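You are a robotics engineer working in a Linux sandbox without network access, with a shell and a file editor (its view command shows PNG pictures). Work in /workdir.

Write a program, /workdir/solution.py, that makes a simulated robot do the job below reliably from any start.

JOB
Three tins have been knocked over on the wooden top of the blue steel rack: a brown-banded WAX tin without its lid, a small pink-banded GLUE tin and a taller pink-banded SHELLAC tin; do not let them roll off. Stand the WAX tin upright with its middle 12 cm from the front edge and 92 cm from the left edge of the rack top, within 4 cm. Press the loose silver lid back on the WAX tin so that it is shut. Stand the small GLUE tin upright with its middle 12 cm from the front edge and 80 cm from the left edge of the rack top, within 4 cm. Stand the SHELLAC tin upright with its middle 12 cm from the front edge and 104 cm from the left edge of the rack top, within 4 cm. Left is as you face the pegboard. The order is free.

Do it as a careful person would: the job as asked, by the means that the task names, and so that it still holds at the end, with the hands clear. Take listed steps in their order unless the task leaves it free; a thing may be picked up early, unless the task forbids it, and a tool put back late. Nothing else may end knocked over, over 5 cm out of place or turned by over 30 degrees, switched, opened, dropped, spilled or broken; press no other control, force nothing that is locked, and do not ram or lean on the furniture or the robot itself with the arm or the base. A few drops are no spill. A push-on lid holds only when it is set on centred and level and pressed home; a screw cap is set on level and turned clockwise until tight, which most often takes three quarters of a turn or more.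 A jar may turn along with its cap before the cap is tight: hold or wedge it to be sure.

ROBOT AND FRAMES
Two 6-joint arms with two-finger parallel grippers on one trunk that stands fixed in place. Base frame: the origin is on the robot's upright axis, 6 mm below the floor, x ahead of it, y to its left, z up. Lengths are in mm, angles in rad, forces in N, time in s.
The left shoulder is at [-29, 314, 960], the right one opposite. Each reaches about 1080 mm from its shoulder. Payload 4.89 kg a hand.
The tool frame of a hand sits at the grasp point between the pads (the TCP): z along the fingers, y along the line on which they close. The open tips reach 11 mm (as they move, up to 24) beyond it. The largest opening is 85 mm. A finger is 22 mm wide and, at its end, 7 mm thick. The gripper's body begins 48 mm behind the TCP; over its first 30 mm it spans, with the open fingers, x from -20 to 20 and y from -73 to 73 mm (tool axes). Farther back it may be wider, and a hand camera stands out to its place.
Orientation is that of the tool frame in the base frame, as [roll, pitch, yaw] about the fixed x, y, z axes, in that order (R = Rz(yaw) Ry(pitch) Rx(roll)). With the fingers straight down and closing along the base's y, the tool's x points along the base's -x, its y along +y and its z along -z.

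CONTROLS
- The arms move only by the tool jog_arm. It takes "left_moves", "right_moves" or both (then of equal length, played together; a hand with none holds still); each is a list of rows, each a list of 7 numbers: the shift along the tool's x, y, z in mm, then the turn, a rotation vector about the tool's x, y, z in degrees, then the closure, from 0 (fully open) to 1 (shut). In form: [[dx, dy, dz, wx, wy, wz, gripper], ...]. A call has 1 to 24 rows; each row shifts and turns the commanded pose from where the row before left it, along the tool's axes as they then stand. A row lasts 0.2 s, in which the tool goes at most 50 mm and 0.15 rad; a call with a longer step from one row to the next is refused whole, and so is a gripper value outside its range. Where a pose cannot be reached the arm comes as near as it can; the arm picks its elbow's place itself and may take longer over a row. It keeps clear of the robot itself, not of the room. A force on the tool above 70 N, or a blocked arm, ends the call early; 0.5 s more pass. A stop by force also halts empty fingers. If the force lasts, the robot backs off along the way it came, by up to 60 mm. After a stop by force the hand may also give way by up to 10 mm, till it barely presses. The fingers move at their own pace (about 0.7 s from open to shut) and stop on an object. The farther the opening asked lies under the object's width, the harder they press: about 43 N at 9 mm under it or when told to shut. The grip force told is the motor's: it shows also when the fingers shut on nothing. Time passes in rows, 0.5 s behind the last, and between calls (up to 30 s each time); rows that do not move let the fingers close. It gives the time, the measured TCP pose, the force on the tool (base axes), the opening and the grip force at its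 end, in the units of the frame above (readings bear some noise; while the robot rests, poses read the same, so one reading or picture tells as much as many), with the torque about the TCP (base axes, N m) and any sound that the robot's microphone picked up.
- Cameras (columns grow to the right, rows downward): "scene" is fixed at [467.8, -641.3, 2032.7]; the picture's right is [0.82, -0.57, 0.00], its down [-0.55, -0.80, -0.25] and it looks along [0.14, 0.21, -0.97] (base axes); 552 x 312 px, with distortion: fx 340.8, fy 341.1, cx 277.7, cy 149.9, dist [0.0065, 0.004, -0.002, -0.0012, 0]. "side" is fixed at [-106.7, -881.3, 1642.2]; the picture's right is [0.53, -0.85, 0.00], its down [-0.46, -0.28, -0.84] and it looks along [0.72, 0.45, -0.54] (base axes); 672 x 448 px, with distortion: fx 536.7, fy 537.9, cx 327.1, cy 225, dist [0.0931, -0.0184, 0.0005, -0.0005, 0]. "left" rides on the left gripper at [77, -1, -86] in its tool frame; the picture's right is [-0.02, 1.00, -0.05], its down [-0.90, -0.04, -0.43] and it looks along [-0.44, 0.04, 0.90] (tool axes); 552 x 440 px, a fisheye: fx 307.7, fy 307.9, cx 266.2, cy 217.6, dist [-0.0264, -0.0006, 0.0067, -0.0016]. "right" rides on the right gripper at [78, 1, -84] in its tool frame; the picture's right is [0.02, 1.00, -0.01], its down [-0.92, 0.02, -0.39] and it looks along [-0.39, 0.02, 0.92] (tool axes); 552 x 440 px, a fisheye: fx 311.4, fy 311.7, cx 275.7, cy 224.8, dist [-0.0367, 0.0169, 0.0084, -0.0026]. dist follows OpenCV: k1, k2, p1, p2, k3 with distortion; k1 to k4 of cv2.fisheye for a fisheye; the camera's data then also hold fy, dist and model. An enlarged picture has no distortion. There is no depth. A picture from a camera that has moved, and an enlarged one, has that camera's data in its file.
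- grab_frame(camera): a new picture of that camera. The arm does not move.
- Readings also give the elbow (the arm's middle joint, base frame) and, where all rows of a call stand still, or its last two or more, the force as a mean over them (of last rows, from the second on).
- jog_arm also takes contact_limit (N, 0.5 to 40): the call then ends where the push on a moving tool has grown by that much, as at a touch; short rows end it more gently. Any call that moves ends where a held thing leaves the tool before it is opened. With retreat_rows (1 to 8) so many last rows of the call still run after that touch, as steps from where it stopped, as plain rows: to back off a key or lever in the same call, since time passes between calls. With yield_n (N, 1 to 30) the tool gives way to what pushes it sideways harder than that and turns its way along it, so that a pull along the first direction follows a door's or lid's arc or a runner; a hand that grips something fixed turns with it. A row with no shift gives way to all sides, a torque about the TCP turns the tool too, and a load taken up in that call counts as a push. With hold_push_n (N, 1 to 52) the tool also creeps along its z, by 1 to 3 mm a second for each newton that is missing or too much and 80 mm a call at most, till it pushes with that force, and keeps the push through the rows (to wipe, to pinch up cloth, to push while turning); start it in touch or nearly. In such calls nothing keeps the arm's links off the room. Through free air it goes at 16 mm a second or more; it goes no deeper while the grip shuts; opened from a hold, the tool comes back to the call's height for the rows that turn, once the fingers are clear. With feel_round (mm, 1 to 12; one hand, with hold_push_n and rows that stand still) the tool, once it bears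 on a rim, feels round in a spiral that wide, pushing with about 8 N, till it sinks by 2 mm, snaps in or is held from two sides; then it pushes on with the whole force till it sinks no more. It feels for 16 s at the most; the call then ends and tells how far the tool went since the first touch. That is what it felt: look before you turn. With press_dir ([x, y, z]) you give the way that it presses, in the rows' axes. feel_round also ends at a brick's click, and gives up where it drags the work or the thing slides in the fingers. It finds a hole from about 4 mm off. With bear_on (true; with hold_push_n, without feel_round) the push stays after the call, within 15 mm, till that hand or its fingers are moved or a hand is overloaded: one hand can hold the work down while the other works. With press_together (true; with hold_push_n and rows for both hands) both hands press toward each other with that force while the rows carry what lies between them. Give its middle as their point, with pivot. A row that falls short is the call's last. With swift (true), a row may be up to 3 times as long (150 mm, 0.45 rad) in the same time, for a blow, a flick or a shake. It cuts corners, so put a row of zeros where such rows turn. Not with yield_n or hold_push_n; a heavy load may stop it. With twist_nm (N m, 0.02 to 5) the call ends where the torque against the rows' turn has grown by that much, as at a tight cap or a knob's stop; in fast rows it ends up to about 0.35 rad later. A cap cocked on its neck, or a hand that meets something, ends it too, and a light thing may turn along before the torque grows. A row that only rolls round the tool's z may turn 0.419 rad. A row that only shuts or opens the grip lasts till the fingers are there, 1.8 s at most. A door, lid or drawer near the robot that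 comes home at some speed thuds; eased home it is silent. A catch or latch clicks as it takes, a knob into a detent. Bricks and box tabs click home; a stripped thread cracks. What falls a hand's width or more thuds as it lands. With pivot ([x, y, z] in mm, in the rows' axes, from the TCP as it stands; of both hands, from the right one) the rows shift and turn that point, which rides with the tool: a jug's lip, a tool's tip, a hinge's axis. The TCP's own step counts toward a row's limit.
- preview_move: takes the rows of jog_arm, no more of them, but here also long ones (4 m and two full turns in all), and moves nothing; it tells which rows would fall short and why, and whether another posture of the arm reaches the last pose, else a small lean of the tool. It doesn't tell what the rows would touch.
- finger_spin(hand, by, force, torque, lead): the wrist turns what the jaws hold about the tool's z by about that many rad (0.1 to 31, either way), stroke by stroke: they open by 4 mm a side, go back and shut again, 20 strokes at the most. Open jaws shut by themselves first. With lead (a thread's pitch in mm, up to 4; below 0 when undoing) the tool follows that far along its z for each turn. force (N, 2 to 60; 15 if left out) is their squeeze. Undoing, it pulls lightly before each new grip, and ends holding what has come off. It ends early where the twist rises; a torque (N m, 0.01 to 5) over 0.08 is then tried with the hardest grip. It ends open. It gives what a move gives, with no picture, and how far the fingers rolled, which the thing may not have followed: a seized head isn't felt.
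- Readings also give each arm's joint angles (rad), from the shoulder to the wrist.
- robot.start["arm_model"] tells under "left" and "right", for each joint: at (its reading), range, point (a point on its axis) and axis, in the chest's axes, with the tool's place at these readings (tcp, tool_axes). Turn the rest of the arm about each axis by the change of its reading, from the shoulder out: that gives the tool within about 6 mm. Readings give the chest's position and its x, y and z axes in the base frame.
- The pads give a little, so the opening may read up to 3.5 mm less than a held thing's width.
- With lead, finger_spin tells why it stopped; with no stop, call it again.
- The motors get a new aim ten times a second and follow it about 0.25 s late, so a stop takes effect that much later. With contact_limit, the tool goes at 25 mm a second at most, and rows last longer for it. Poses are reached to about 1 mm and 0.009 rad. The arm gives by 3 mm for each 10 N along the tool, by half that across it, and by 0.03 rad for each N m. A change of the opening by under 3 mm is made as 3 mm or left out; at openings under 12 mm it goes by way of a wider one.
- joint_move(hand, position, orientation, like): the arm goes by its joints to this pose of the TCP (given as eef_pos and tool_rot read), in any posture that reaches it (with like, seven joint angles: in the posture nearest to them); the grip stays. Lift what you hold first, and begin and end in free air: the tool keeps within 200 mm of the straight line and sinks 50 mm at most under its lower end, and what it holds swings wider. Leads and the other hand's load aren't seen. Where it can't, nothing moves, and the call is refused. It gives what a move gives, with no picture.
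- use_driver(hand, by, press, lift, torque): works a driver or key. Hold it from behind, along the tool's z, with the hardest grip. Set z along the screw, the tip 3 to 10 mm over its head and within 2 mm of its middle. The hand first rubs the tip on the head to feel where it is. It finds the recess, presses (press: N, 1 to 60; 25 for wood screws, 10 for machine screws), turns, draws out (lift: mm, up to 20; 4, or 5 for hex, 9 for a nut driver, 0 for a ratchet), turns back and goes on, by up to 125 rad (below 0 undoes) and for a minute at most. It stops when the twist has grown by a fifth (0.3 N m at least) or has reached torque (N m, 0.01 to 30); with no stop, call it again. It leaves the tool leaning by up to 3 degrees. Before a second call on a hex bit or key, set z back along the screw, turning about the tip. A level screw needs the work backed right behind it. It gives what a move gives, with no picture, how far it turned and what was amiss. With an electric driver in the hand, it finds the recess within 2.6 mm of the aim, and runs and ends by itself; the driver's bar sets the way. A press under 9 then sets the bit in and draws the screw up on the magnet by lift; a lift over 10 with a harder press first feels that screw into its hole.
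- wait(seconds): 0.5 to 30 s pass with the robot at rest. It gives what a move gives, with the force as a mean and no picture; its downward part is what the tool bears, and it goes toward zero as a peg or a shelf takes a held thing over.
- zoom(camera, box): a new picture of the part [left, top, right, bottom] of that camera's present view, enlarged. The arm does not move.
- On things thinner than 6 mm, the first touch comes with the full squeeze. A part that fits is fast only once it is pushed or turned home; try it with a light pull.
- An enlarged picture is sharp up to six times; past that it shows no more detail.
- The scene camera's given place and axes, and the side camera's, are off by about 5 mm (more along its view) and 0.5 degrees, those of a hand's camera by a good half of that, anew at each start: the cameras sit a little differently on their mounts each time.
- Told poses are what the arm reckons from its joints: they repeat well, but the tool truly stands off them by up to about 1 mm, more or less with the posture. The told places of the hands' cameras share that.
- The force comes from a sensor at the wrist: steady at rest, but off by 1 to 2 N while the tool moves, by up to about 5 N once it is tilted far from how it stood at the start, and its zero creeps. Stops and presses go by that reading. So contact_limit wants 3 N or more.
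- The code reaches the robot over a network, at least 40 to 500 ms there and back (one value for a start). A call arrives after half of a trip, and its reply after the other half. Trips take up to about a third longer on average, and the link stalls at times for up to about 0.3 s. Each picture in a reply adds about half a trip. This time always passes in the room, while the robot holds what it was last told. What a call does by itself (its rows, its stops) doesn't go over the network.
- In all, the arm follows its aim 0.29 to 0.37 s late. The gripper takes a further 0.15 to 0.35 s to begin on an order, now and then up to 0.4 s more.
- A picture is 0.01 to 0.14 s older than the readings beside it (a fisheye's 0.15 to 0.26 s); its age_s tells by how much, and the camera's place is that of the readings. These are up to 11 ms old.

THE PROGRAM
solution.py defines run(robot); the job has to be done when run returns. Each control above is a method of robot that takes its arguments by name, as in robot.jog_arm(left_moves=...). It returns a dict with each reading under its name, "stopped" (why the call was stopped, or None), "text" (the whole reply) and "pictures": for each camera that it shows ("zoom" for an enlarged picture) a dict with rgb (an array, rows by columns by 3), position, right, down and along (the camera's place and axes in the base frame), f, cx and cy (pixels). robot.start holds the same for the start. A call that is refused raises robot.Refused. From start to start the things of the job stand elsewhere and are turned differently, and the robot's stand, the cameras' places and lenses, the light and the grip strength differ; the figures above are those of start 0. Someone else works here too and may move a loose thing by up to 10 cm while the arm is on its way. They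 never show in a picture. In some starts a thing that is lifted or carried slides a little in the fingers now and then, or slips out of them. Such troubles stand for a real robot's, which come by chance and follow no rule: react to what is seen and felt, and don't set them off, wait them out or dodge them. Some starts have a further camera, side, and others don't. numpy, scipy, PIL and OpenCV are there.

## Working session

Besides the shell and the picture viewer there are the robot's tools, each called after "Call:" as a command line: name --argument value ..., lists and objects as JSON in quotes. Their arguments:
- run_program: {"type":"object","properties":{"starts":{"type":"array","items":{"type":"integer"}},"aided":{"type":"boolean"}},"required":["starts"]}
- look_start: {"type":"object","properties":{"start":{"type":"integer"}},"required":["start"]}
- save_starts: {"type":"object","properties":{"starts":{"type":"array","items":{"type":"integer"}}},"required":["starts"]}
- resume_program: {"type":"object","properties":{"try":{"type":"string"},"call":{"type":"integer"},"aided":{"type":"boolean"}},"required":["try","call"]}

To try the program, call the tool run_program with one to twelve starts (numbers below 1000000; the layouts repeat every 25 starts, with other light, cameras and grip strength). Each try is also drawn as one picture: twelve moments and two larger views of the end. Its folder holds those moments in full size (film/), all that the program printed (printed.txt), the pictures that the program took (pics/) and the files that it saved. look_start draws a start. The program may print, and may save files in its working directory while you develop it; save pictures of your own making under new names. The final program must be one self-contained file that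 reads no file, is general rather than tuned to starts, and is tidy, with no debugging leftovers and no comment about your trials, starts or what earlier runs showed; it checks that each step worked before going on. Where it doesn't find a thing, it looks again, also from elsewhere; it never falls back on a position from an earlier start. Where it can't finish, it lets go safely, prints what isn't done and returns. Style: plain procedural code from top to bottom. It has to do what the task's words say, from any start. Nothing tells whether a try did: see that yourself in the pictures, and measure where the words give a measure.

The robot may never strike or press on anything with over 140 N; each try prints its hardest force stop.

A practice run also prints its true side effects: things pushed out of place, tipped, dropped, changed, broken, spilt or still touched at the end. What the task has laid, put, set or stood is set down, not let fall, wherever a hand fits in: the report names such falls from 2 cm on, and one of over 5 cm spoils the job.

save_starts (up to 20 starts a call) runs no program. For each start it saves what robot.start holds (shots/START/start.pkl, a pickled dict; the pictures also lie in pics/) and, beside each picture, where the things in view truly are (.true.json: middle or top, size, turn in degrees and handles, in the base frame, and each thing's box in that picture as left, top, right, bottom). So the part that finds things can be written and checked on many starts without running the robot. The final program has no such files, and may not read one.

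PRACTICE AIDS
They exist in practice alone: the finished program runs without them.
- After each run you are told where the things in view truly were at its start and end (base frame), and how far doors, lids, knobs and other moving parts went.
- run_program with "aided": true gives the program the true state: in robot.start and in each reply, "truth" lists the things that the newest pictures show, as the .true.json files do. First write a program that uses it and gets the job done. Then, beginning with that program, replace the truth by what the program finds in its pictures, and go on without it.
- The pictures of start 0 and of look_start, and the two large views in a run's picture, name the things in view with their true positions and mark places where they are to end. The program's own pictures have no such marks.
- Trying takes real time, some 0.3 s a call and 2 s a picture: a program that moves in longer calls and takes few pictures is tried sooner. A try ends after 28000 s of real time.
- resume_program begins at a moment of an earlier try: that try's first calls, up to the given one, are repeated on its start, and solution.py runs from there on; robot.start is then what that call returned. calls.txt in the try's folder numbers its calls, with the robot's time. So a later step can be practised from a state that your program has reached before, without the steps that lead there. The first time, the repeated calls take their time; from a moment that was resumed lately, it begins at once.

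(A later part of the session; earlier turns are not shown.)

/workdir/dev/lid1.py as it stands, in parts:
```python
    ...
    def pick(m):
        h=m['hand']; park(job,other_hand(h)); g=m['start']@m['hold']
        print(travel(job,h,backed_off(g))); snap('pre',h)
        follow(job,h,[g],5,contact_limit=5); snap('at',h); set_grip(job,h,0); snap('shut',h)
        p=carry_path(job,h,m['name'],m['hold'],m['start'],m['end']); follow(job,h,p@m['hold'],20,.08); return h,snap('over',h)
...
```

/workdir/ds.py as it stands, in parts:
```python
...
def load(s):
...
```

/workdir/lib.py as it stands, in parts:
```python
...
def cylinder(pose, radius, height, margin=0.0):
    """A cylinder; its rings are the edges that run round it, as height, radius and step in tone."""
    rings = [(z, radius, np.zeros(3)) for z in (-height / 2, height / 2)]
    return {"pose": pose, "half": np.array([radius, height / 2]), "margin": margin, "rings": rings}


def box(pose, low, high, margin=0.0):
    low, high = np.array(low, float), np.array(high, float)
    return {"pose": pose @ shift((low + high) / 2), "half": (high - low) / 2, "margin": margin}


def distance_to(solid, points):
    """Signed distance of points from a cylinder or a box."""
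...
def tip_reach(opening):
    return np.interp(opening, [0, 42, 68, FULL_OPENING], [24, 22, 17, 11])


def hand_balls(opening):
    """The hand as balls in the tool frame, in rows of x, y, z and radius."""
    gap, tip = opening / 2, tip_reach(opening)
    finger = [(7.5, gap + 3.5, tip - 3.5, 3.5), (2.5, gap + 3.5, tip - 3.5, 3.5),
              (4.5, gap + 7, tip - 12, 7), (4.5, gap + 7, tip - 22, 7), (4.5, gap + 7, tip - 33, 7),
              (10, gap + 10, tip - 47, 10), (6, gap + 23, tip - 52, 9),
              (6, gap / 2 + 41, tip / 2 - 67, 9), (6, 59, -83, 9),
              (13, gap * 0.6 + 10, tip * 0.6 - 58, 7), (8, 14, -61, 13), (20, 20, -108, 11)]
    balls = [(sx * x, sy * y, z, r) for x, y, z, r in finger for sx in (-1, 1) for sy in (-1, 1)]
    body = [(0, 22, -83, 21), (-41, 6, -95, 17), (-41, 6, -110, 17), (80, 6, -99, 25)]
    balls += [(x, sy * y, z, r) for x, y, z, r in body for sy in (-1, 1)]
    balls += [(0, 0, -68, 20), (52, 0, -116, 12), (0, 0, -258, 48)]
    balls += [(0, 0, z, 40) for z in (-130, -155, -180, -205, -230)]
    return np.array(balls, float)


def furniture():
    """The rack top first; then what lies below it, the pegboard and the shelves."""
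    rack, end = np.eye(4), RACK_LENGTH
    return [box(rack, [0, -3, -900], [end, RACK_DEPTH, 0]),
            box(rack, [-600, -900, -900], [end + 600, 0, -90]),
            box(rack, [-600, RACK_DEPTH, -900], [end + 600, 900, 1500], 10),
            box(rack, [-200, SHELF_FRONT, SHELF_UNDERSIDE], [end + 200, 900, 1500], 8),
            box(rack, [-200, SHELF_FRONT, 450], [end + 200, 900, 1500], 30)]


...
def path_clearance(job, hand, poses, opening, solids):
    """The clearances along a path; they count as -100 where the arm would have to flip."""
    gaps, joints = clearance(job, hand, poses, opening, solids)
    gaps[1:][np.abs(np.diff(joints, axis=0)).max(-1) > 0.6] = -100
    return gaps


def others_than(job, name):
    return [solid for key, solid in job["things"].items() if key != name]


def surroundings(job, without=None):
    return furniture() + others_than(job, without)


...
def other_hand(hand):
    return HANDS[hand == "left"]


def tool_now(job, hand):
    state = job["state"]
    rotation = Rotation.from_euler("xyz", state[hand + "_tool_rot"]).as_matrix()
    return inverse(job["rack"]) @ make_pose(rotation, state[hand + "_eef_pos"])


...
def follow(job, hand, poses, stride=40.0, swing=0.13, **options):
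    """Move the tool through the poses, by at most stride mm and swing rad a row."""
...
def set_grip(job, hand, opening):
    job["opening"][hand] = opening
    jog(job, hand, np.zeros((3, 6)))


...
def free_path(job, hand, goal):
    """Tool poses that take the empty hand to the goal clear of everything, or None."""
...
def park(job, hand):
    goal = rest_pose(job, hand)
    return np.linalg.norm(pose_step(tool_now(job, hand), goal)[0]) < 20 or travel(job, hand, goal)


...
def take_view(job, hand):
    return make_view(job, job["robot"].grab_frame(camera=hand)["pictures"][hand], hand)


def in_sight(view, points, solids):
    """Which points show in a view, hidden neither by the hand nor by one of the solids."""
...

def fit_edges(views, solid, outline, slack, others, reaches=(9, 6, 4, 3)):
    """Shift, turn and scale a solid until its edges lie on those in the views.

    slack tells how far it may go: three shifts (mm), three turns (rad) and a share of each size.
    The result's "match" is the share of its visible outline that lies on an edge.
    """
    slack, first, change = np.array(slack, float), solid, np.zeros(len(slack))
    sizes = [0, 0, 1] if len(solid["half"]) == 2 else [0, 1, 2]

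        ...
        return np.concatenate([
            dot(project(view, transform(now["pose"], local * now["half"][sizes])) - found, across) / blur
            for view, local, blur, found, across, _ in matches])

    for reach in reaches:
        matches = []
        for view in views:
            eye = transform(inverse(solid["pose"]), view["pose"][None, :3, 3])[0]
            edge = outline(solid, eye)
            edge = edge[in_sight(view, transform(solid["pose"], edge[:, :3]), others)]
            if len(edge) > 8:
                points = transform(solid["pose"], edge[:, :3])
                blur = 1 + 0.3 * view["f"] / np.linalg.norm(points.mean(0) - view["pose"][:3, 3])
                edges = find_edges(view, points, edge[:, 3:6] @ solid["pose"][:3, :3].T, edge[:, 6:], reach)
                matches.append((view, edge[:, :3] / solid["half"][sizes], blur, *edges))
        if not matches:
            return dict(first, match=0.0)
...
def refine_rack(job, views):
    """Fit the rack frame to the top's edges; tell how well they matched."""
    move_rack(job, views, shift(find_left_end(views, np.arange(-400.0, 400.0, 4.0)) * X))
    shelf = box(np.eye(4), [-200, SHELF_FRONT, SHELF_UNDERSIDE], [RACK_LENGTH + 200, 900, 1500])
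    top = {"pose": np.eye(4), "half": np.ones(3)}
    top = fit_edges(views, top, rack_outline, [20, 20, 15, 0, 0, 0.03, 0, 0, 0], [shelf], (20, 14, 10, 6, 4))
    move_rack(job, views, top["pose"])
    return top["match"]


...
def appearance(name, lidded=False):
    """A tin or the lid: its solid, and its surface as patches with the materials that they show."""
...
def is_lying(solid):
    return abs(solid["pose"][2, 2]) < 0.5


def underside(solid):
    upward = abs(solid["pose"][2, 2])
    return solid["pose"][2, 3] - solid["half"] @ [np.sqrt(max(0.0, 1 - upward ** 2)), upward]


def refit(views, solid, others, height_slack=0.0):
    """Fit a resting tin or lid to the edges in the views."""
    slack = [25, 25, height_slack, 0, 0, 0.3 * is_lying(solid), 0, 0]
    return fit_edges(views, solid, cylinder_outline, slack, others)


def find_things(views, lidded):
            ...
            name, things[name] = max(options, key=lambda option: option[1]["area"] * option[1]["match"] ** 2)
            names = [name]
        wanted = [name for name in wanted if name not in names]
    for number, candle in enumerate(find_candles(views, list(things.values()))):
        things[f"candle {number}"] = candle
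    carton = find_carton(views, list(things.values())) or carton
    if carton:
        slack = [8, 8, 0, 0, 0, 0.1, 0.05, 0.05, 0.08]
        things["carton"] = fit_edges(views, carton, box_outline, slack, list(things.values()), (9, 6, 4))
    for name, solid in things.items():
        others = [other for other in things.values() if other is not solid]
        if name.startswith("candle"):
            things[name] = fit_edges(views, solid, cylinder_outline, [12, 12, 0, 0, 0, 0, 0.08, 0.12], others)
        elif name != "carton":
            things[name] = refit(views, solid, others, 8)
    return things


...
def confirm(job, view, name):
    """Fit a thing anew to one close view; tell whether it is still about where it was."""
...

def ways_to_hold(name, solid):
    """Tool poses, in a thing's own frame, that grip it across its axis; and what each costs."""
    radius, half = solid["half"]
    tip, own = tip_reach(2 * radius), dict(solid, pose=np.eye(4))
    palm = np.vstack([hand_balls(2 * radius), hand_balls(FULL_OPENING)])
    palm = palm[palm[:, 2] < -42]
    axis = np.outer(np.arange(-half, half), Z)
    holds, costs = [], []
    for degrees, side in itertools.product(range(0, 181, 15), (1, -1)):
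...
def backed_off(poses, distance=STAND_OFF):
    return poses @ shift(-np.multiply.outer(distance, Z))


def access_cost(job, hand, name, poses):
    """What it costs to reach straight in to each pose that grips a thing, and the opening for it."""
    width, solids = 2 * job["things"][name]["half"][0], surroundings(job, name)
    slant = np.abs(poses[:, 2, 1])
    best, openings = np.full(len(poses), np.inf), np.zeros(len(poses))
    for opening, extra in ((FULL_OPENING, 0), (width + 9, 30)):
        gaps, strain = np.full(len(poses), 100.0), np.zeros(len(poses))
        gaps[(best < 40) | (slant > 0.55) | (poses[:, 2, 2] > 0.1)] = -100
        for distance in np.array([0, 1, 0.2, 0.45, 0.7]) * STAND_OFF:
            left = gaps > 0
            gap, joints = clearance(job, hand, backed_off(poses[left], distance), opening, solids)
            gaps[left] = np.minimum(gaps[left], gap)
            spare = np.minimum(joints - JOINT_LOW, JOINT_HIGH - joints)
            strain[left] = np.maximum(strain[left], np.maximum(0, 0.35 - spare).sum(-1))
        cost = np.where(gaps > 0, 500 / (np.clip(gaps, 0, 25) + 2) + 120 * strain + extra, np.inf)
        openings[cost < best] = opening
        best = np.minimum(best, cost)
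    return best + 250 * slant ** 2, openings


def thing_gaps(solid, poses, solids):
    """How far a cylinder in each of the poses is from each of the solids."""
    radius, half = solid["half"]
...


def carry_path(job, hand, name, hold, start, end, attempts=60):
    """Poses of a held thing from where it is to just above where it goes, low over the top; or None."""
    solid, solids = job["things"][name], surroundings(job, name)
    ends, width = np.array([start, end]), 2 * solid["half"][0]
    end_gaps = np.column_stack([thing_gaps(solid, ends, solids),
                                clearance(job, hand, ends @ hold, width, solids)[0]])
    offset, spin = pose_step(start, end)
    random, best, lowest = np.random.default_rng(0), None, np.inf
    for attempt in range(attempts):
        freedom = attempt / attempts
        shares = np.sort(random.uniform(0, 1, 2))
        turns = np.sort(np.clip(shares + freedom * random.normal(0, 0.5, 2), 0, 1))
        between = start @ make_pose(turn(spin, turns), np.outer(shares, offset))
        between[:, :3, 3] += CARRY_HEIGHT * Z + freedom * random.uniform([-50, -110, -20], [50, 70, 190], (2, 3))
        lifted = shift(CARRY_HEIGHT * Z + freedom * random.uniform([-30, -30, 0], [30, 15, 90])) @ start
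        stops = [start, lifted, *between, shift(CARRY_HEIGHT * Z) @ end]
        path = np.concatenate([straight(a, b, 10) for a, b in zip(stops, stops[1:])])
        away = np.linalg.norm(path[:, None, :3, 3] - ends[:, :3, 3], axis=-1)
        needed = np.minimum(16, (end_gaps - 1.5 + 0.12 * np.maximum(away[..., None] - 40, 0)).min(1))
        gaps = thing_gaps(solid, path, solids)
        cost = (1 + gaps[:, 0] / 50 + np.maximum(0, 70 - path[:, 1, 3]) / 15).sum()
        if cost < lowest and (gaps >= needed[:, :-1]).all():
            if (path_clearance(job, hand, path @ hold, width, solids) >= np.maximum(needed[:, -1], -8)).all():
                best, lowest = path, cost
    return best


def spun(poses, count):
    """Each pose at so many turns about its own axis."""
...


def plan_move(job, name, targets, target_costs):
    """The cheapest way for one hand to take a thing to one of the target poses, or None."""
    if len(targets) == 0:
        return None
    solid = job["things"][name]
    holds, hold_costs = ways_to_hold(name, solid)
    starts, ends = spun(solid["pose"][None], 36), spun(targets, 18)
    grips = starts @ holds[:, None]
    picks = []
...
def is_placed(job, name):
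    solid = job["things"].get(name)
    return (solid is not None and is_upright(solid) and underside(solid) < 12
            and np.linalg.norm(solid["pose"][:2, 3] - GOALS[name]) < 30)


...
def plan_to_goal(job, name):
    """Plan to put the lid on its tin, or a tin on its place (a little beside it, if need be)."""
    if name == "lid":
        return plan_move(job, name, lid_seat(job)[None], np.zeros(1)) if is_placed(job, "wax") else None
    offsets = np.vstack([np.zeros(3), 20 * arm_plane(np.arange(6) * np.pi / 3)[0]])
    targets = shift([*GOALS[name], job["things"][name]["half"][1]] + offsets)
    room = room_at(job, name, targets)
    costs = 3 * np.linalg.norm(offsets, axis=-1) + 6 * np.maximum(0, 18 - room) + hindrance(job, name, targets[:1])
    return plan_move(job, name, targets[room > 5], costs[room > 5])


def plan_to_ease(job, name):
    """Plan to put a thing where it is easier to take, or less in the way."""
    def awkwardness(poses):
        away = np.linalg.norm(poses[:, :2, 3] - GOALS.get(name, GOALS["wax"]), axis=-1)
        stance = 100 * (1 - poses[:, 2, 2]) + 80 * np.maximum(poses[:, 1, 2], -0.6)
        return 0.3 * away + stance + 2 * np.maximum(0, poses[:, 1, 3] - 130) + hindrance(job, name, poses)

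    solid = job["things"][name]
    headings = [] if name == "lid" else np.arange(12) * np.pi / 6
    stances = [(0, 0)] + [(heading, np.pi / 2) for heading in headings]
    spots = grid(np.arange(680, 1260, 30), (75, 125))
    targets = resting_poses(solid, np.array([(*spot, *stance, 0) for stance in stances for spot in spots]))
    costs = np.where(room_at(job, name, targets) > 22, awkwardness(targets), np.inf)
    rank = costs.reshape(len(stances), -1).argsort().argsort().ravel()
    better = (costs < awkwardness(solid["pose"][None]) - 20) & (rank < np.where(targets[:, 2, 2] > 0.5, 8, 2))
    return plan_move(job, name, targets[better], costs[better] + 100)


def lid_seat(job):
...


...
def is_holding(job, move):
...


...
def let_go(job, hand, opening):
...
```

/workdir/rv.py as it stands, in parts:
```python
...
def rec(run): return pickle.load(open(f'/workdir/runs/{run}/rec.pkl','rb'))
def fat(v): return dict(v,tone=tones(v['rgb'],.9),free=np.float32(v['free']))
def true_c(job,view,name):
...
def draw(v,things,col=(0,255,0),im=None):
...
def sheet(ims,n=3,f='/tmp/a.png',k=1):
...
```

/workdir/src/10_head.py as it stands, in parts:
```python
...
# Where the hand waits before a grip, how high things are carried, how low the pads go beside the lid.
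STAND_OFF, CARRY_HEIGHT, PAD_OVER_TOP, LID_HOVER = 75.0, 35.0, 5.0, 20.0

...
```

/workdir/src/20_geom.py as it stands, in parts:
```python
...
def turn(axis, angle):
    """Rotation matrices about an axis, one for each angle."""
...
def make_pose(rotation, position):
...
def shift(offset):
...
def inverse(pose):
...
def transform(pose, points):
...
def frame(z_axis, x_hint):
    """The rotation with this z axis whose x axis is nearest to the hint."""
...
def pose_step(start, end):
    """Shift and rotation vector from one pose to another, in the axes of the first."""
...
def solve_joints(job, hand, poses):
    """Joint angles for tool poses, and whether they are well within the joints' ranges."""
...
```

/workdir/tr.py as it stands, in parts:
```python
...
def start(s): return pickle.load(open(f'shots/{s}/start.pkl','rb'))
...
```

View /tmp/a.png

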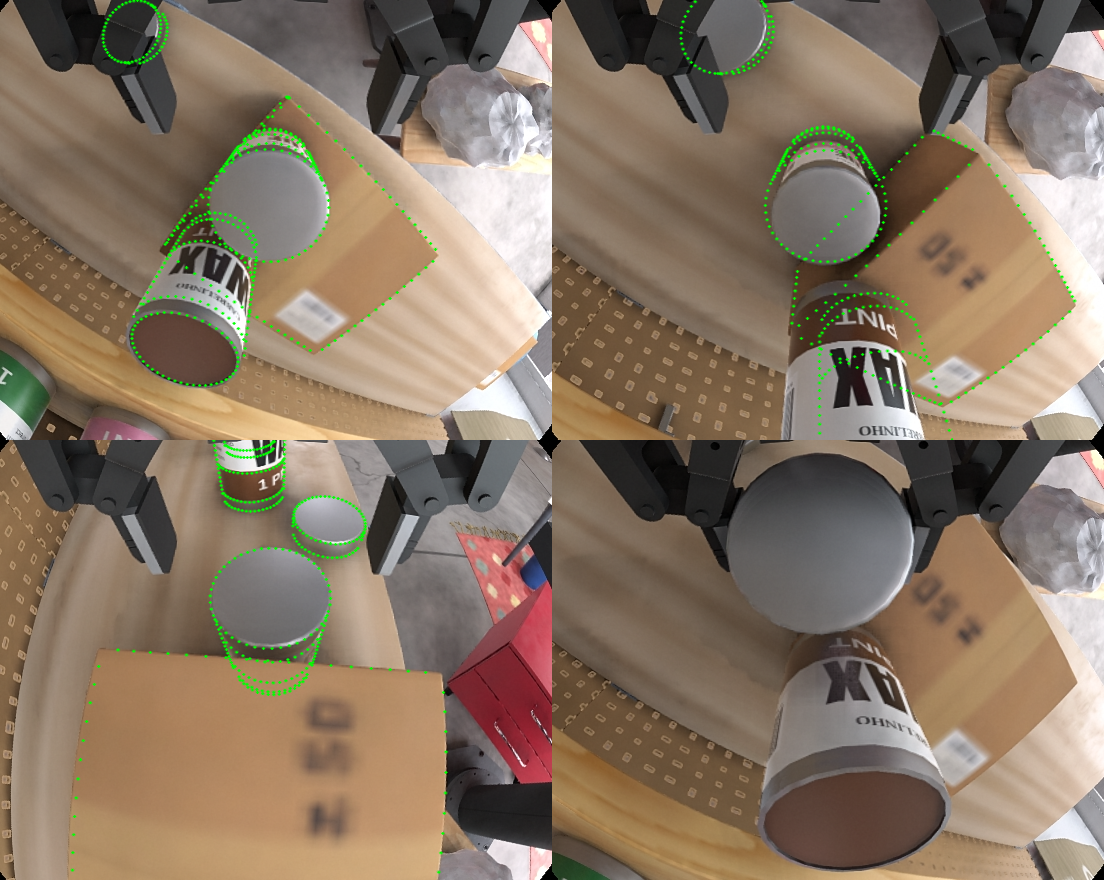

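```bash
cd /workdir && export OMP_NUM_THREADS=1 OPENBLAS_NUM_THREADS=1; cat t_close.py; cat > t_lid.py <<'E'
from rv import *
cases=[]
for run in sorted(glob.glob('/workdir/runs/01[0-2]_*/rec.pkl')):
    R=pickle.load(open(run,'rb')); first=None; k=0
    for r in R['inhand']:
        m=r['move']
        if m['name']!='lid': continue
        key=m['start'].tobytes()
        if key!=first: first=key; H=m['hold']; k+=1
        if k<=3: cases.append((run[14:27],r,H))
pickle.dump(cases,open('/tmp/lidcases.pkl','wb'))
def test(label,mk,slack,reaches):
    out={}
    for run,r,H in cases:
        job=r['job']; h=r['move']['hand']; v=dict(fat(r['view']),pose=job['mount'][h])
        s=dict(mk(),pose=inverse(H)); f=fit_edges([v],s,cylinder_outline,slack,[],reaches)
        w=Rotation.from_matrix(f['pose'][:3,:3]@s['pose'][:3,:3].T).as_rotvec()
        c,_=true_c(job,r['view'],'lid'); e=(tool_now(job,h)@f['pose'])[:3,3]-c; d=(H@f['pose'])[:3,3]
        out.setdefault((run,round(np.degrees(np.arcsin(H[2,0])))),[]).append([np.degrees(w[1]),*d,*e,f['match']])
    print(label)
    for k,a in out.items(): a=np.array(a); print('  ',k,len(a),'tilt',a[:,0].mean().round(1),np.abs(a[:,0]).max().round(1),'d',a[:,1:4].mean(0),'err',a[:,4:7].mean(0),'m',a[:,7].min().round(2))
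def top():
    s=appearance('lid')[0]; s['rings']=s['rings'][1:]; return s
test('both',lambda:appearance('lid')[0],[10,2,10,0,.2,0,0,0],(5,4,3,2,1.5))
test('top',top,[10,2,10,0,.2,0,0,0],(5,4,3,2,1.5))
E
python t_lid.py
```

```text
from rv import *
import lib
from multiprocessing import Pool
cv2.setNumThreads(1)
_f=lib.fit_edges; M=[]
def spy(*a): r=_f(*a); M.append(r['match']); return r
lib.fit_edges=spy
def renew(job):
    for n,s in job['things'].items():
        if n in TINS or n=='lid': job['things'][n]=dict(appearance(n,job['shut'])[0],pose=s['pose'])
def one(run):
    R=rec(run); out=[]
    for c in sorted(R['confirm']+R['inhand'],key=lambda c:c['view']['n']):
        job=c['job']; renew(job); v=fat(c['view']); n=c.get('name') or c['move']['name']; M.clear()
        ok=look_in_hand(job,v,c['move']) if 'move' in c else confirm(job,v,n)
        p,t=true_c(job,v,n)
        if p is not None: out.append((run,v['n'],'hand' if 'move' in c else 'rest',n,bool(ok),round(max(M),2),body_c(n,job['things'][n])-p))
    return out
if __name__=='__main__':
    runs=[f.split('/')[1] for a in sys.argv[1:] for f in sorted(glob.glob(f'runs/{a}*/rec.pkl'))]
    A=sum(Pool(2).map(one,runs),[])
    for k in ('rest','hand'):
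        for n in [*TINS,'lid']:
            e=np.array([a[6] for a in A if a[2:4]==(k,n) and a[4]]); m=[a[5] for a in A if a[2:4]==(k,n) and a[4]]
            if len(e): print(k,n,len(e),e.mean(0),e.std(0),np.abs(e).max(0),min(m),np.median(m))
    for a in A:
        if not a[4] or np.abs(a[6]).max()>3.5 or a[5]<.7: print(*a)
both
   ('011_start0/re', 0) 2 tilt -0.3 0.3 d [-0.2 -0.1  0.4] err [ 0.7 -0.6 -1.7] m 1.0
   ('011_start14/r', 0) 2 tilt 0.1 0.2 d [-0.5 -0.2 -0.7] err [-0.5 -0.7 -1.3] m 0.98
   ('011_start23/r', -15) 2 tilt 0.8 0.9 d [0.2 0.  0.8] err [-0.7 -1.6  0.6] m 1.0
   ('012_start100/', 0) 3 tilt -0.2 0.3 d [ 0.9 -0.1  0.6] err [-0.   0.3 -1.4] m 0.9
   ('012_start102/', 15) 15 tilt -3.1 8.4 d [-0.1  0.1 -0.2] err [-0.2  1.1 -1.2] m 0.87
   ('012_start105/', 30) 3 tilt 1.6 1.8 d [ 0.4 -0.1 -1.1] err [ 0.1  0.3 -2.3] m 0.99
   ('012_start105/', 15) 5 tilt -1.3 8.0 d [0.1 0.1 1.5] err [-0.2  0.5 -0.9] m 0.82
   ('012_start113/', 0) 3 tilt -0.1 0.2 d [ 0.1 -0.1 -0. ] err [-0.1 -0.1 -1.5] m 0.97
   ('012_start114/', 0) 4 tilt -0.2 0.2 d [-0.4 -0.1  1.9] err [-0.5  0.3 -1.5] m 0.82
   ('012_start118/', 15) 15 tilt -2.3 8.2 d [-0.4  0.  -0.5] err [ 0.5  1.1 -1.6] m 0.84
   ('012_start120/', 30) 3 tilt -0.4 1.1 d [-0.1 -0.  -1. ] err [ 0.2  0.7 -1.6] m 1.0
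   ('012_start120/', 15) 10 tilt -0.9 6.3 d [0.1 0.1 0.7] err [-0.3  1.2 -1.1] m 0.83
top
   ('011_start0/re', 0) 2 tilt -1.1 1.1 d [-1.  -0.2 -0.4] err [ 0.7  0.2 -2.5] m 1.0
   ('011_start14/r', 0) 2 tilt -0.4 0.5 d [-1.  -0.2 -1.3] err [-0.4 -0.2 -1.9] m 1.0
   ('011_start23/r', -15) 2 tilt -0.2 0.2 d [ 3.  -0.2 -0.7] err [ 0.   1.1 -0.9] m 0.98
   ('012_start100/', 0) 3 tilt -0.0 0.2 d [ 1.1 -0.   0.8] err [-0.2  0.2 -1.2] m 0.83
   ('012_start102/', 15) 15 tilt -3.8 10.3 d [-0.3  0.  -0.7] err [-0.2  0.9 -1.6] m 0.86
   ('012_start105/', 30) 3 tilt 1.6 1.8 d [ 0.4 -0.1 -1.1] err [ 0.1  0.3 -2.3] m 0.99
   ('012_start105/', 15) 5 tilt -1.4 6.2 d [0.  0.1 1.4] err [-0.2  0.4 -1. ] m 0.79
   ('012_start113/', 0) 3 tilt -0.6 0.6 d [-0.4 -0.2 -0.5] err [-0.2  0.4 -2. ] m 0.92
   ('012_start114/', 0) 4 tilt -0.1 0.5 d [-0.3 -0.1  1.9] err [-0.5  0.3 -1.5] m 0.78
   ('012_start118/', 15) 15 tilt -2.8 8.9 d [-0.4 -0.  -0.6] err [ 0.6  1.2 -1.7] m 0.83
   ('012_start120/', 30) 3 tilt -0.4 1.1 d [-0.1 -0.  -1. ] err [ 0.2  0.7 -1.6] m 1.0
   ('012_start120/', 15) 10 tilt -1.8 6.8 d [-0.2  0.2  0.1] err [-0.4  0.9 -1.6] m 0.81
```

```bash
cd /workdir && export OMP_NUM_THREADS=1 OPENBLAS_NUM_THREADS=1; cat > /tmp/v.py <<'E'
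import sys; sys.path.insert(0,'/workdir')
from rv import *
cases=pickle.load(open('/tmp/lidcases.pkl','rb')); ims=[]; seen=set()
for run,r,H in cases:
    job=r['job']; h=r['move']['hand']; v=dict(fat(r['view']),pose=job['mount'][h])
    s=dict(appearance('lid')[0],pose=inverse(H)); f=fit_edges([v],s,cylinder_outline,[10,2,10,0,.2,0,0,0],[],(5,4,3,2,1.5))
    w=Rotation.from_matrix(f['pose'][:3,:3]@s['pose'][:3,:3].T).as_rotvec()
    if abs(w[1])>.1 and run not in seen and len(seen)<2:
        seen.add(run); im=cv2.resize(v['rgb'][:,:,::-1],None,fx=2.5,fy=2.5,interpolation=cv2.INTER_CUBIC); V=dict(v,f=v['f']*2.5,fy=v['fy']*2.5,cx=v['cx']*2.5+.75,cy=v['cy']*2.5+.75)
        im=draw(V,[s],im=im); im=draw(V,[f],(0,0,255),im=im); ims.append(im[400:1000,380:980])
sheet(ims,2)
E
python /tmp/v.py
```

```text
(no output)
```

View /tmp/a.png

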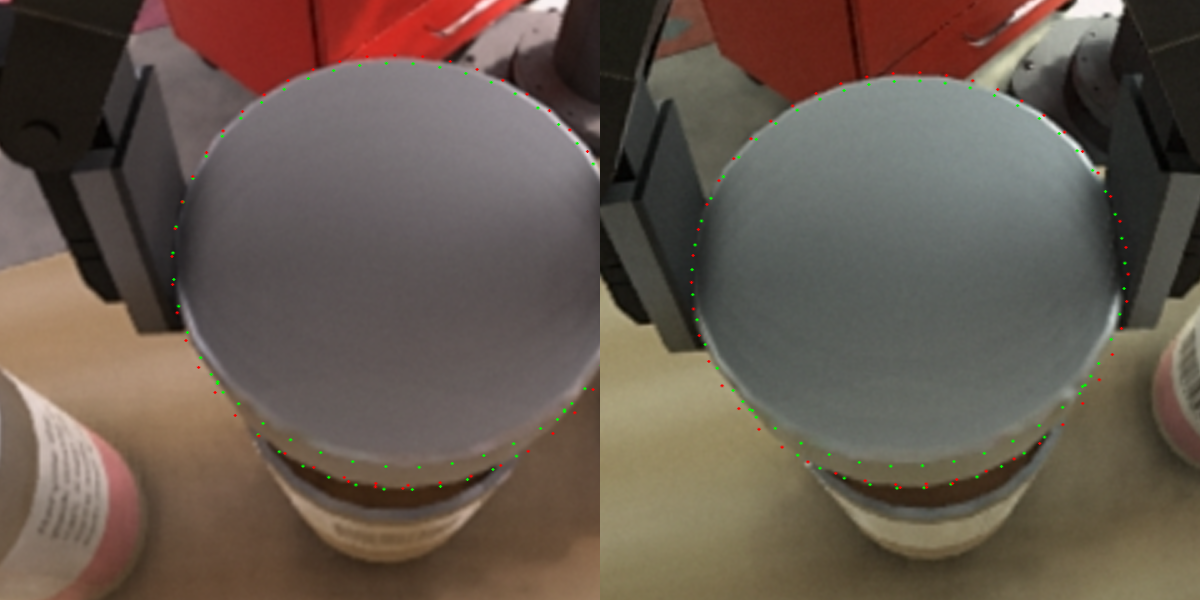

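```bash
cd /workdir && export OMP_NUM_THREADS=1 OPENBLAS_NUM_THREADS=1; cat > t_nb.py <<'E'
from rv import *
from multiprocessing import Pool
cv2.setNumThreads(1)
def one(run):
    R=rec(run); out=[]
    for c in R['confirm'][:16]:
        job=c['job']; v=fat(c['view'])
        for n,s in job['things'].items():
            if n==c['name']: continue
            eye=transform(inverse(s['pose']),v['pose'][None,:3,3])[0]
            ol=cylinder_outline if len(s['half'])==2 else box_outline
            oth=others_than(job,n)+furniture()[3:4]
            share=in_sight(v,transform(s['pose'],ol(s,eye)[:,:3]),oth).mean()
            if share<.3: continue
            f=refit([v],s,oth,3) if n!='carton' else fit_edges([v],s,ol,[25,25,0,0,0,.1,0,0,0],oth)
            out.append((run,v['n'],n.split()[0],round(share,2),int(np.linalg.norm(eye)),round(f['match'],2),round(np.linalg.norm((f['pose']-s['pose'])[:3,3]),1)))
    return out
runs=[f.split('/')[1] for a in sys.argv[1:] for f in sorted(glob.glob(f'runs/{a}*/rec.pkl'))]
A=sum(Pool(2).map(one,runs),[])
for n in ('wax','glue','shellac','lid','candle','carton'):
    B=[a for a in A if a[2]==n and a[3]>.5 and a[4]<450]; print(n,len(B),np.percentile([a[5] for a in B],[0,5,50])*100,np.percentile([a[6] for a in B],[50,95,100]))
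for a in A:
    if (a[5]<.5 or a[6]>10) and a[3]>.5 and a[4]<450: print(*a)
E
python t_nb.py 012
```

```text
wax 38 [22.  86.4 94.5] [ 3.   7.7 12.9]
glue 60 [74.  84.  93.5] [3.  6.4 7.6]
shellac 27 [79.  82.2 90. ] [3.1 6.2 7.5]
lid 49 [71.  74.8 93. ] [2.3 5.5 6.5]
candle 42 [77.  81.1 95. ] [ 4.8 12.7 15.1]
carton 36 [58.  64.2 89.5] [ 4.6  8.  10.1]
012_start100 33 wax 0.51 184 0.22 12.9
012_start100 71 candle 0.68 313 0.92 11.5
012_start113 80 candle 0.6 269 0.88 12.8
012_start114 21 candle 0.67 359 0.88 11.0
012_start114 33 candle 1.0 448 0.98 13.9
012_start118 64 candle 0.65 443 0.94 15.1
012_start120 50 carton 0.56 449 1.0 10.1
```

```bash
cd /workdir && export OMP_NUM_THREADS=1 OPENBLAS_NUM_THREADS=1; cat > ed.py <<'E'
import re,glob
def sub(old,new):
    hits=[f for f in sorted(glob.glob('/workdir/src/*.py')) if old in open(f).read()]
    assert len(hits)==1 and open(hits[0]).read().count(old)==1,(old,hits)
    t=open(hits[0]).read(); open(hits[0],'w').write(t.replace(old,new))
def func(name,new):
    for f in sorted(glob.glob('/workdir/src/*.py')):
        t=open(f).read(); m=re.search(r'^def '+name+r'\(.*?(?=\n\n\n|\n*\Z)',t,re.S|re.M)
        if m:
            new=new.strip('\n'); a=m.start()-(0 if new else 3)
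            open(f,'w').write(t[:a]+new+t[m.end():]); return
    raise KeyError(name)
E
cat > /tmp/e.py <<'E'
import sys; sys.path.insert(0,'/workdir')
from ed import *
sub("75.0, 35.0, 5.0, 20.0","75.0, 25.0, 5.0, 20.0")
sub("""              (13, gap * 0.6 + 10, tip * 0.6 - 58, 7), (8, 14, -61, 13), (20, 20, -108, 11)]
""","""              (8, 14, -61, 13), (20, 20, -108, 11)]
    finger += [(x, 12.7 + share * (gap - 5), share * (tip + 32) - 76.6, 5)
               for x, share in ((5, 0.8), (14, 0.8), (14, 0.6))]
""")
func("ways_to_hold",'''
def ways_to_hold_tin(solid):
    """Tool poses, in a tin's own frame, that grip its body across the axis; and what each costs."""
    radius, half = solid["half"]
    tip, own = tip_reach(2 * radius), dict(solid, pose=np.eye(4))
    palm = np.vstack([hand_balls(2 * radius), hand_balls(FULL_OPENING)])
    palm = palm[palm[:, 2] < -32]
    keep_off = palm[:, 3] + np.interp(palm[:, 2], [-55, -35], [4, 0])
    axis = np.outer(np.arange(-half, half), Z)
    holds, costs = [], []
    for lean, side in itertools.product(np.radians(range(0, 181, 15)), (1, -1)):
        rotation = turn(Y, -lean) @ frame(-Z, side * X)
        for level in np.arange(half - 12, 11 - half, -8):
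            for back in (0, 4, 8):
                hold = make_pose(rotation, level * Z) @ shift(-back * Z)
                if (distance_to(own, transform(hold, palm[:, :3])) > keep_off).all():
                    x, _, z = transform(inverse(hold), axis).T
                    touched = axis[(np.abs(x) < 11) & (z < tip) & (z > tip - 37), 2]
                    on_body = touched < solid["lid_from"] - 3
                    if on_body.sum() >= 12:
                        holds.append(hold)
                        costs.append(3 * max(0, 22 - on_body.sum()) + 12 * (~on_body).sum()
                                     + 0.5 * abs(touched.mean() - 5) + 2.5 * back)
                    break
    return np.array(holds), np.array(costs)


def ways_to_hold_lid(most_lean):
    """Likewise for the lid. The more the camera leans over it, the more it hides what is below."""
    leans = np.radians(range(-45, most_lean + 1, 15))
    rise = np.abs(np.sin(leans))[:, None]
    pad_ends = (PAD_OVER_TOP - LID_HEIGHT / 2 + 11 * rise) * Z + 8 * np.outer(np.sin(leans), X)
    holds = make_pose(turn(Y, -leans) @ frame(-Z, -X), pad_ends)
    return backed_off(holds, tip_reach(2 * LID_RADIUS)), np.maximum(-100 * leans, 200 * leans)
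''')
sub("(slant > 0.55)","(slant > 0.72)")
func("carry_path",'''
def route_poses(solid, start, end, stops):
    """Poses of a thing carried to just above its end pose, and the length of that way.

    Each stop between gives x, y, the height of the thing's underside and the share of its turn.
    """
    spin = pose_step(start, end)[1]
    route = np.array([[*start[:2, 3], underside(solid, start), 0], *stops,
                      [*end[:2, 3], underside(solid, end) + CARRY_HEIGHT, 1]])
    legs = np.diff(route, axis=0) * [1, 1, 1, 70 * np.linalg.norm(spin)]
    clock = np.cumsum([0, *np.linalg.norm(legs, axis=-1) + 1e-3])
    x, y, height, share = (np.interp(np.linspace(0, clock[-1], 40), clock, c) for c in route.T)
    poses = make_pose(start[:3, :3] @ turn(spin, share), np.column_stack([x, y, 0 * x]))
    poses[:, 2, 3] = height - underside(solid, poses)
    return poses, clock[-1]


def carry_path(job, move, start, rounds):
    """A clear way for the held thing, or None. It is improved for at least so many rounds.

    Good ways are short and low, and keep the thing upright and away from the front edge.
    """
    solid, solids = job["things"][move["name"]], surroundings(job, move["name"])

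    def judged(stops):
        path, length = route_poses(solid, start, move["end"], stops)
        hand_gaps = path_clearance(job, move["hand"], path @ move["hold"], 2 * solid["half"][0], solids)
        gaps = np.column_stack([thing_gaps(solid, path, solids), hand_gaps])
        lack = np.maximum(0, np.clip(np.minimum(gaps[0], gaps[-1]) - 1.5, -15, 5) - gaps).max()
        risk = (1 + gaps[:, 0] / 40 + 1.5 * (path[:, 2, 2] < 0.97) + np.maximum(0, 80 - path[:, 1, 3]) / 15
                + np.minimum(np.maximum(0, CARRY_HEIGHT - gaps) ** 2 / 50, 40).sum(-1))
        return length * risk.mean() + 100 * lack + 1e4 * (lack > 0), lack == 0, stops, path

    shares = np.array([0, 0.4, 0.8])
    heights = np.array([underside(solid, pose) for pose in (start, start, move["end"])])
    places = start[:2, 3] + np.outer(shares, (move["end"] - start)[:2, 3])
    best = judged(np.column_stack([places, heights + CARRY_HEIGHT, shares]))
    random = np.random.default_rng(0)
    for done in range(rounds + 6):
        _, is_clear, stops, path = best
        if is_clear and done >= rounds:
            return path
        spread = np.array([40, 40, 40, 0.3]) * (1.0, 0.4)[done % 2]
        steps = random.normal(0, spread, (20, 3, 4)) * (random.random((20, 3, 4)) < 0.4)
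        tries = np.clip(stops + steps, [0, -80, 8, 0], [RACK_LENGTH, RACK_DEPTH, 300, 1])
        best = min(best, *map(judged, tries), key=lambda result: result[0])
    return None
''')
func("plan_move",'''
def plan_move(job, name, ways, targets, target_costs):
    """The cheapest way for one hand to take a thing to one of the target poses, or None."""
    if len(targets) == 0:
        return None
    solid, (holds, hold_costs) = job["things"][name], ways
    starts, ends = spun(solid["pose"][None], 72 if is_lying(solid) else 36), spun(targets, 18)
    grips = starts @ holds[:, None]
    picks = []
    for hand in HANDS:
        costs, openings = np.reshape(access_cost(job, hand, name, grips.reshape(-1, 4, 4)), (2, len(holds), -1))
        for failed in job["failed grips"]:
            costs += 150 * (np.abs((grips - failed) / [0.4, 0.4, 0.4, 25]).max((2, 3)) < 1)
        picks += zip(costs + hold_costs[:, None], openings, holds, [hand] * len(holds))
    best, lowest, tried = None, 1e4, 0
    for pick_costs, pick_openings, hold, hand in sorted(picks, key=lambda pick: pick[0].min()):
        if pick_costs.min() + target_costs.min() > lowest + 10 or tried == 12:
            break
        put_costs, put_openings = access_cost(job, hand, name, ends @ hold)
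        pick_joints, put_joints = (solve_joints(job, hand, poses @ hold)[0] for poses in (starts, ends))
        total = (pick_costs[:, None] + put_costs + np.repeat(target_costs, 18)
                 + 8 * np.linalg.norm(pick_joints[:, None] - put_joints, axis=-1))
        i, k = np.unravel_index(total.argmin(), total.shape)
        if total[i, k] < lowest - 5:
            move = {"cost": total[i, k], "name": name, "hand": hand, "hold": hold, "start": starts[i],
                    "end": ends[k], "openings": (pick_openings[i], put_openings[k])}
            tried += 1
            if carry_path(job, move, starts[i], 0) is not None:
                best, lowest = move, total[i, k]
    return best
''')
sub("plan_move(job, name, lid_seat(job)[None], np.zeros(1))","plan_move(job, name, ways_to_hold_lid(15), lid_seat(job)[None], np.zeros(1))")
sub("plan_move(job, name, targets[room > 5]",'plan_move(job, name, ways_to_hold_tin(job["things"][name]), targets[room > 5]')
sub("    return plan_move(job, name, targets[better]",'    ways = ways_to_hold_lid(45) if name == "lid" else ways_to_hold_tin(solid)\n    return plan_move(job, name, ways, targets[better]')
func("underside",'''
def underside(solid, poses):
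    """The height of a cylinder's lowest point in each of the poses."""
    radius, half = solid["half"]
    return poses[..., 2, 3] - half * np.abs(poses[..., 2, 2]) - radius * np.hypot(poses[..., 0, 2], poses[..., 1, 2])
''')
sub("underside(solid) < 12",'underside(solid, solid["pose"]) < 12')
func("look_in_hand",'''
def neighbours_stay(job, view, name):
    """Tell whether the other things that a view shows from near are still where they were."""
    for key, known in job["things"].items():
        others = others_than(job, key) + [shelves()]
        eye = transform(inverse(known["pose"]), view["pose"][None, :3, 3])[0]
        edges = transform(known["pose"], known["outline"](known, eye)[:, :3])
        if key != name and np.linalg.norm(eye) < 450 and in_sight(view, edges, others).mean() > 0.4:
            seen = refit([view], known, others, 3)
            moved = np.linalg.norm((seen["pose"] - known["pose"])[:3, 3])
            if seen["match"] < 0.6 * min(known["match"], 0.8) or moved > 10 + 0.025 * np.linalg.norm(eye):
                return False
    return True


def look_in_hand(job, view, move):
    """Find how the held thing now sits in the fingers; tell whether it showed clearly."""
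    hand, name = move["hand"], move["name"]
    solid, view = job["things"][name], dict(view, pose=job["mount"][hand])
    held, slack = inverse(move["hold"]), [10, 2, 10, 0, 0.2, 0, 0, 0]
    sinking = tool_now(job, hand)[2, :3] * [-1, 0, -1]
    best = fit_edges([view], dict(solid, pose=held), slack, [], (2, 2, 1.5, 1.5))
    for slide, swing in itertools.product((0, 10, 20), (0, -0.25, 0.25, -0.5, 0.5)):
        if best["match"] > 0.8:
            break
        guess = dict(solid, pose=make_pose(turn(Y, swing), slide * sinking) @ held)
        seen = fit_edges([view], guess, slack, [], (5, 4, 3, 2, 1.5))
        if seen["match"] > best["match"] + 0.08:
            best = seen
    if best["match"] > GOOD_MATCH:
        move["hold"] = inverse(best["pose"])
    solid["pose"] = tool_now(job, hand) @ inverse(move["hold"])
    return best["match"] > GOOD_MATCH
''')
# outlines travel with the solids
sub('"margin": margin, "rings": rings}','"margin": margin,\n            "rings": rings, "outline": cylinder_outline}')
sub('"half": (high - low) / 2, "margin": margin}','"half": (high - low) / 2, "margin": margin,\n            "outline": box_outline}')
sub("def fit_edges(views, solid, outline, slack,","def fit_edges(views, solid, slack,")
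sub("edge = outline(solid, eye)",'edge = solid["outline"](solid, eye)')
sub("""    shelf = box(np.eye(4), [-200, SHELF_FRONT, SHELF_UNDERSIDE], [RACK_LENGTH + 200, 900, 1500])
    top = {"pose": np.eye(4), "half": np.ones(3)}
    top = fit_edges(views, top, rack_outline, [20, 20, 15, 0, 0, 0.03, 0, 0, 0], [shelf],""","""    top = {"pose": np.eye(4), "half": np.ones(3), "outline": rack_outline}
    top = fit_edges(views, top, [20, 20, 15, 0, 0, 0.03, 0, 0, 0], [shelves()],""")
sub("fit_edges(views, solid, cylinder_outline, slack, others)","fit_edges(views, solid, slack, others)")
sub("""    slack = [25, 25, height_slack, 0, 0, 0.3 * is_lying(solid), 0, 0]""","""    slack = [25, 25, height_slack, 0, 0, 0.3 * is_lying(solid), *0 * solid["half"]]""")
sub("Fit a resting tin or lid to","Fit a resting thing to")
sub("carton, box_outline, slack","carton, slack")
sub("solid, cylinder_outline, [12","solid, [12")
sub("def furniture():",'''def shelves():
    return box(np.eye(4), [-200, SHELF_FRONT, SHELF_UNDERSIDE], [RACK_LENGTH + 200, 900, 1500], 8)


def furniture():''')
sub("            box(rack, [-200, SHELF_FRONT, SHELF_UNDERSIDE], [end + 200, 900, 1500], 8),\n","            shelves(),\n")
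func("pick_up",'''
def close_in(job, move):
    """Bring the open hand to a thing, looking on the way whether all is still as it was."""
    hand, name = move["hand"], move["name"]
    path = free_path(job, hand, backed_off(move["start"] @ move["hold"]))
    if path is None:
        job["failed grips"].append(move["start"] @ move["hold"])
        return False
    if not follow(job, hand, path, 30):
        return False
    set_grip(job, hand, move["openings"][0])
    for distance in (STAND_OFF, STAND_OFF - 20, STAND_OFF - 35):
        aim = backed_off(job["things"][name]["pose"] @ move["hold"], distance)
        if not follow(job, hand, [aim], 5, contact_limit=5):
            return False
        view = take_view(job, hand)
        if not confirm(job, view, name):
            return False
        if job["failures"].count(name) < 3 and not neighbours_stay(job, view, name):
            return False
    return True


def pick_up(job, move):
    """Go to a thing and grip it; tell whether the fingers hold it."""
    hand, name = move["hand"], move["name"]
    job["things"][name]["pose"] = move["start"]
    park(job, other_hand(hand))
    set_grip(job, hand, FULL_OPENING)
    if not close_in(job, move):
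        return False
    grip = job["things"][name]["pose"] @ move["hold"]
    follow(job, hand, [grip], 4, contact_limit=5)
    if distance_left(job, hand, grip) < 5:
        set_grip(job, hand, 0)
        if is_holding(job, move):
            return True
    job["failed grips"].append(grip)
    let_go(job, hand, move["openings"][0])
    return False
''')
E
python /tmp/e.py; grep -n "pose_step(tool_now" src/*.py
```

```text
src/40_move.py:58:        error = np.linalg.norm(pose_step(tool_now(job, hand), pose)[0])
src/40_move.py:104:    return np.linalg.norm(pose_step(tool_now(job, hand), goal)[0]) < 10
src/40_move.py:114:    return np.linalg.norm(pose_step(tool_now(job, hand), goal)[0]) < 20 or travel(job, hand, goal)
```

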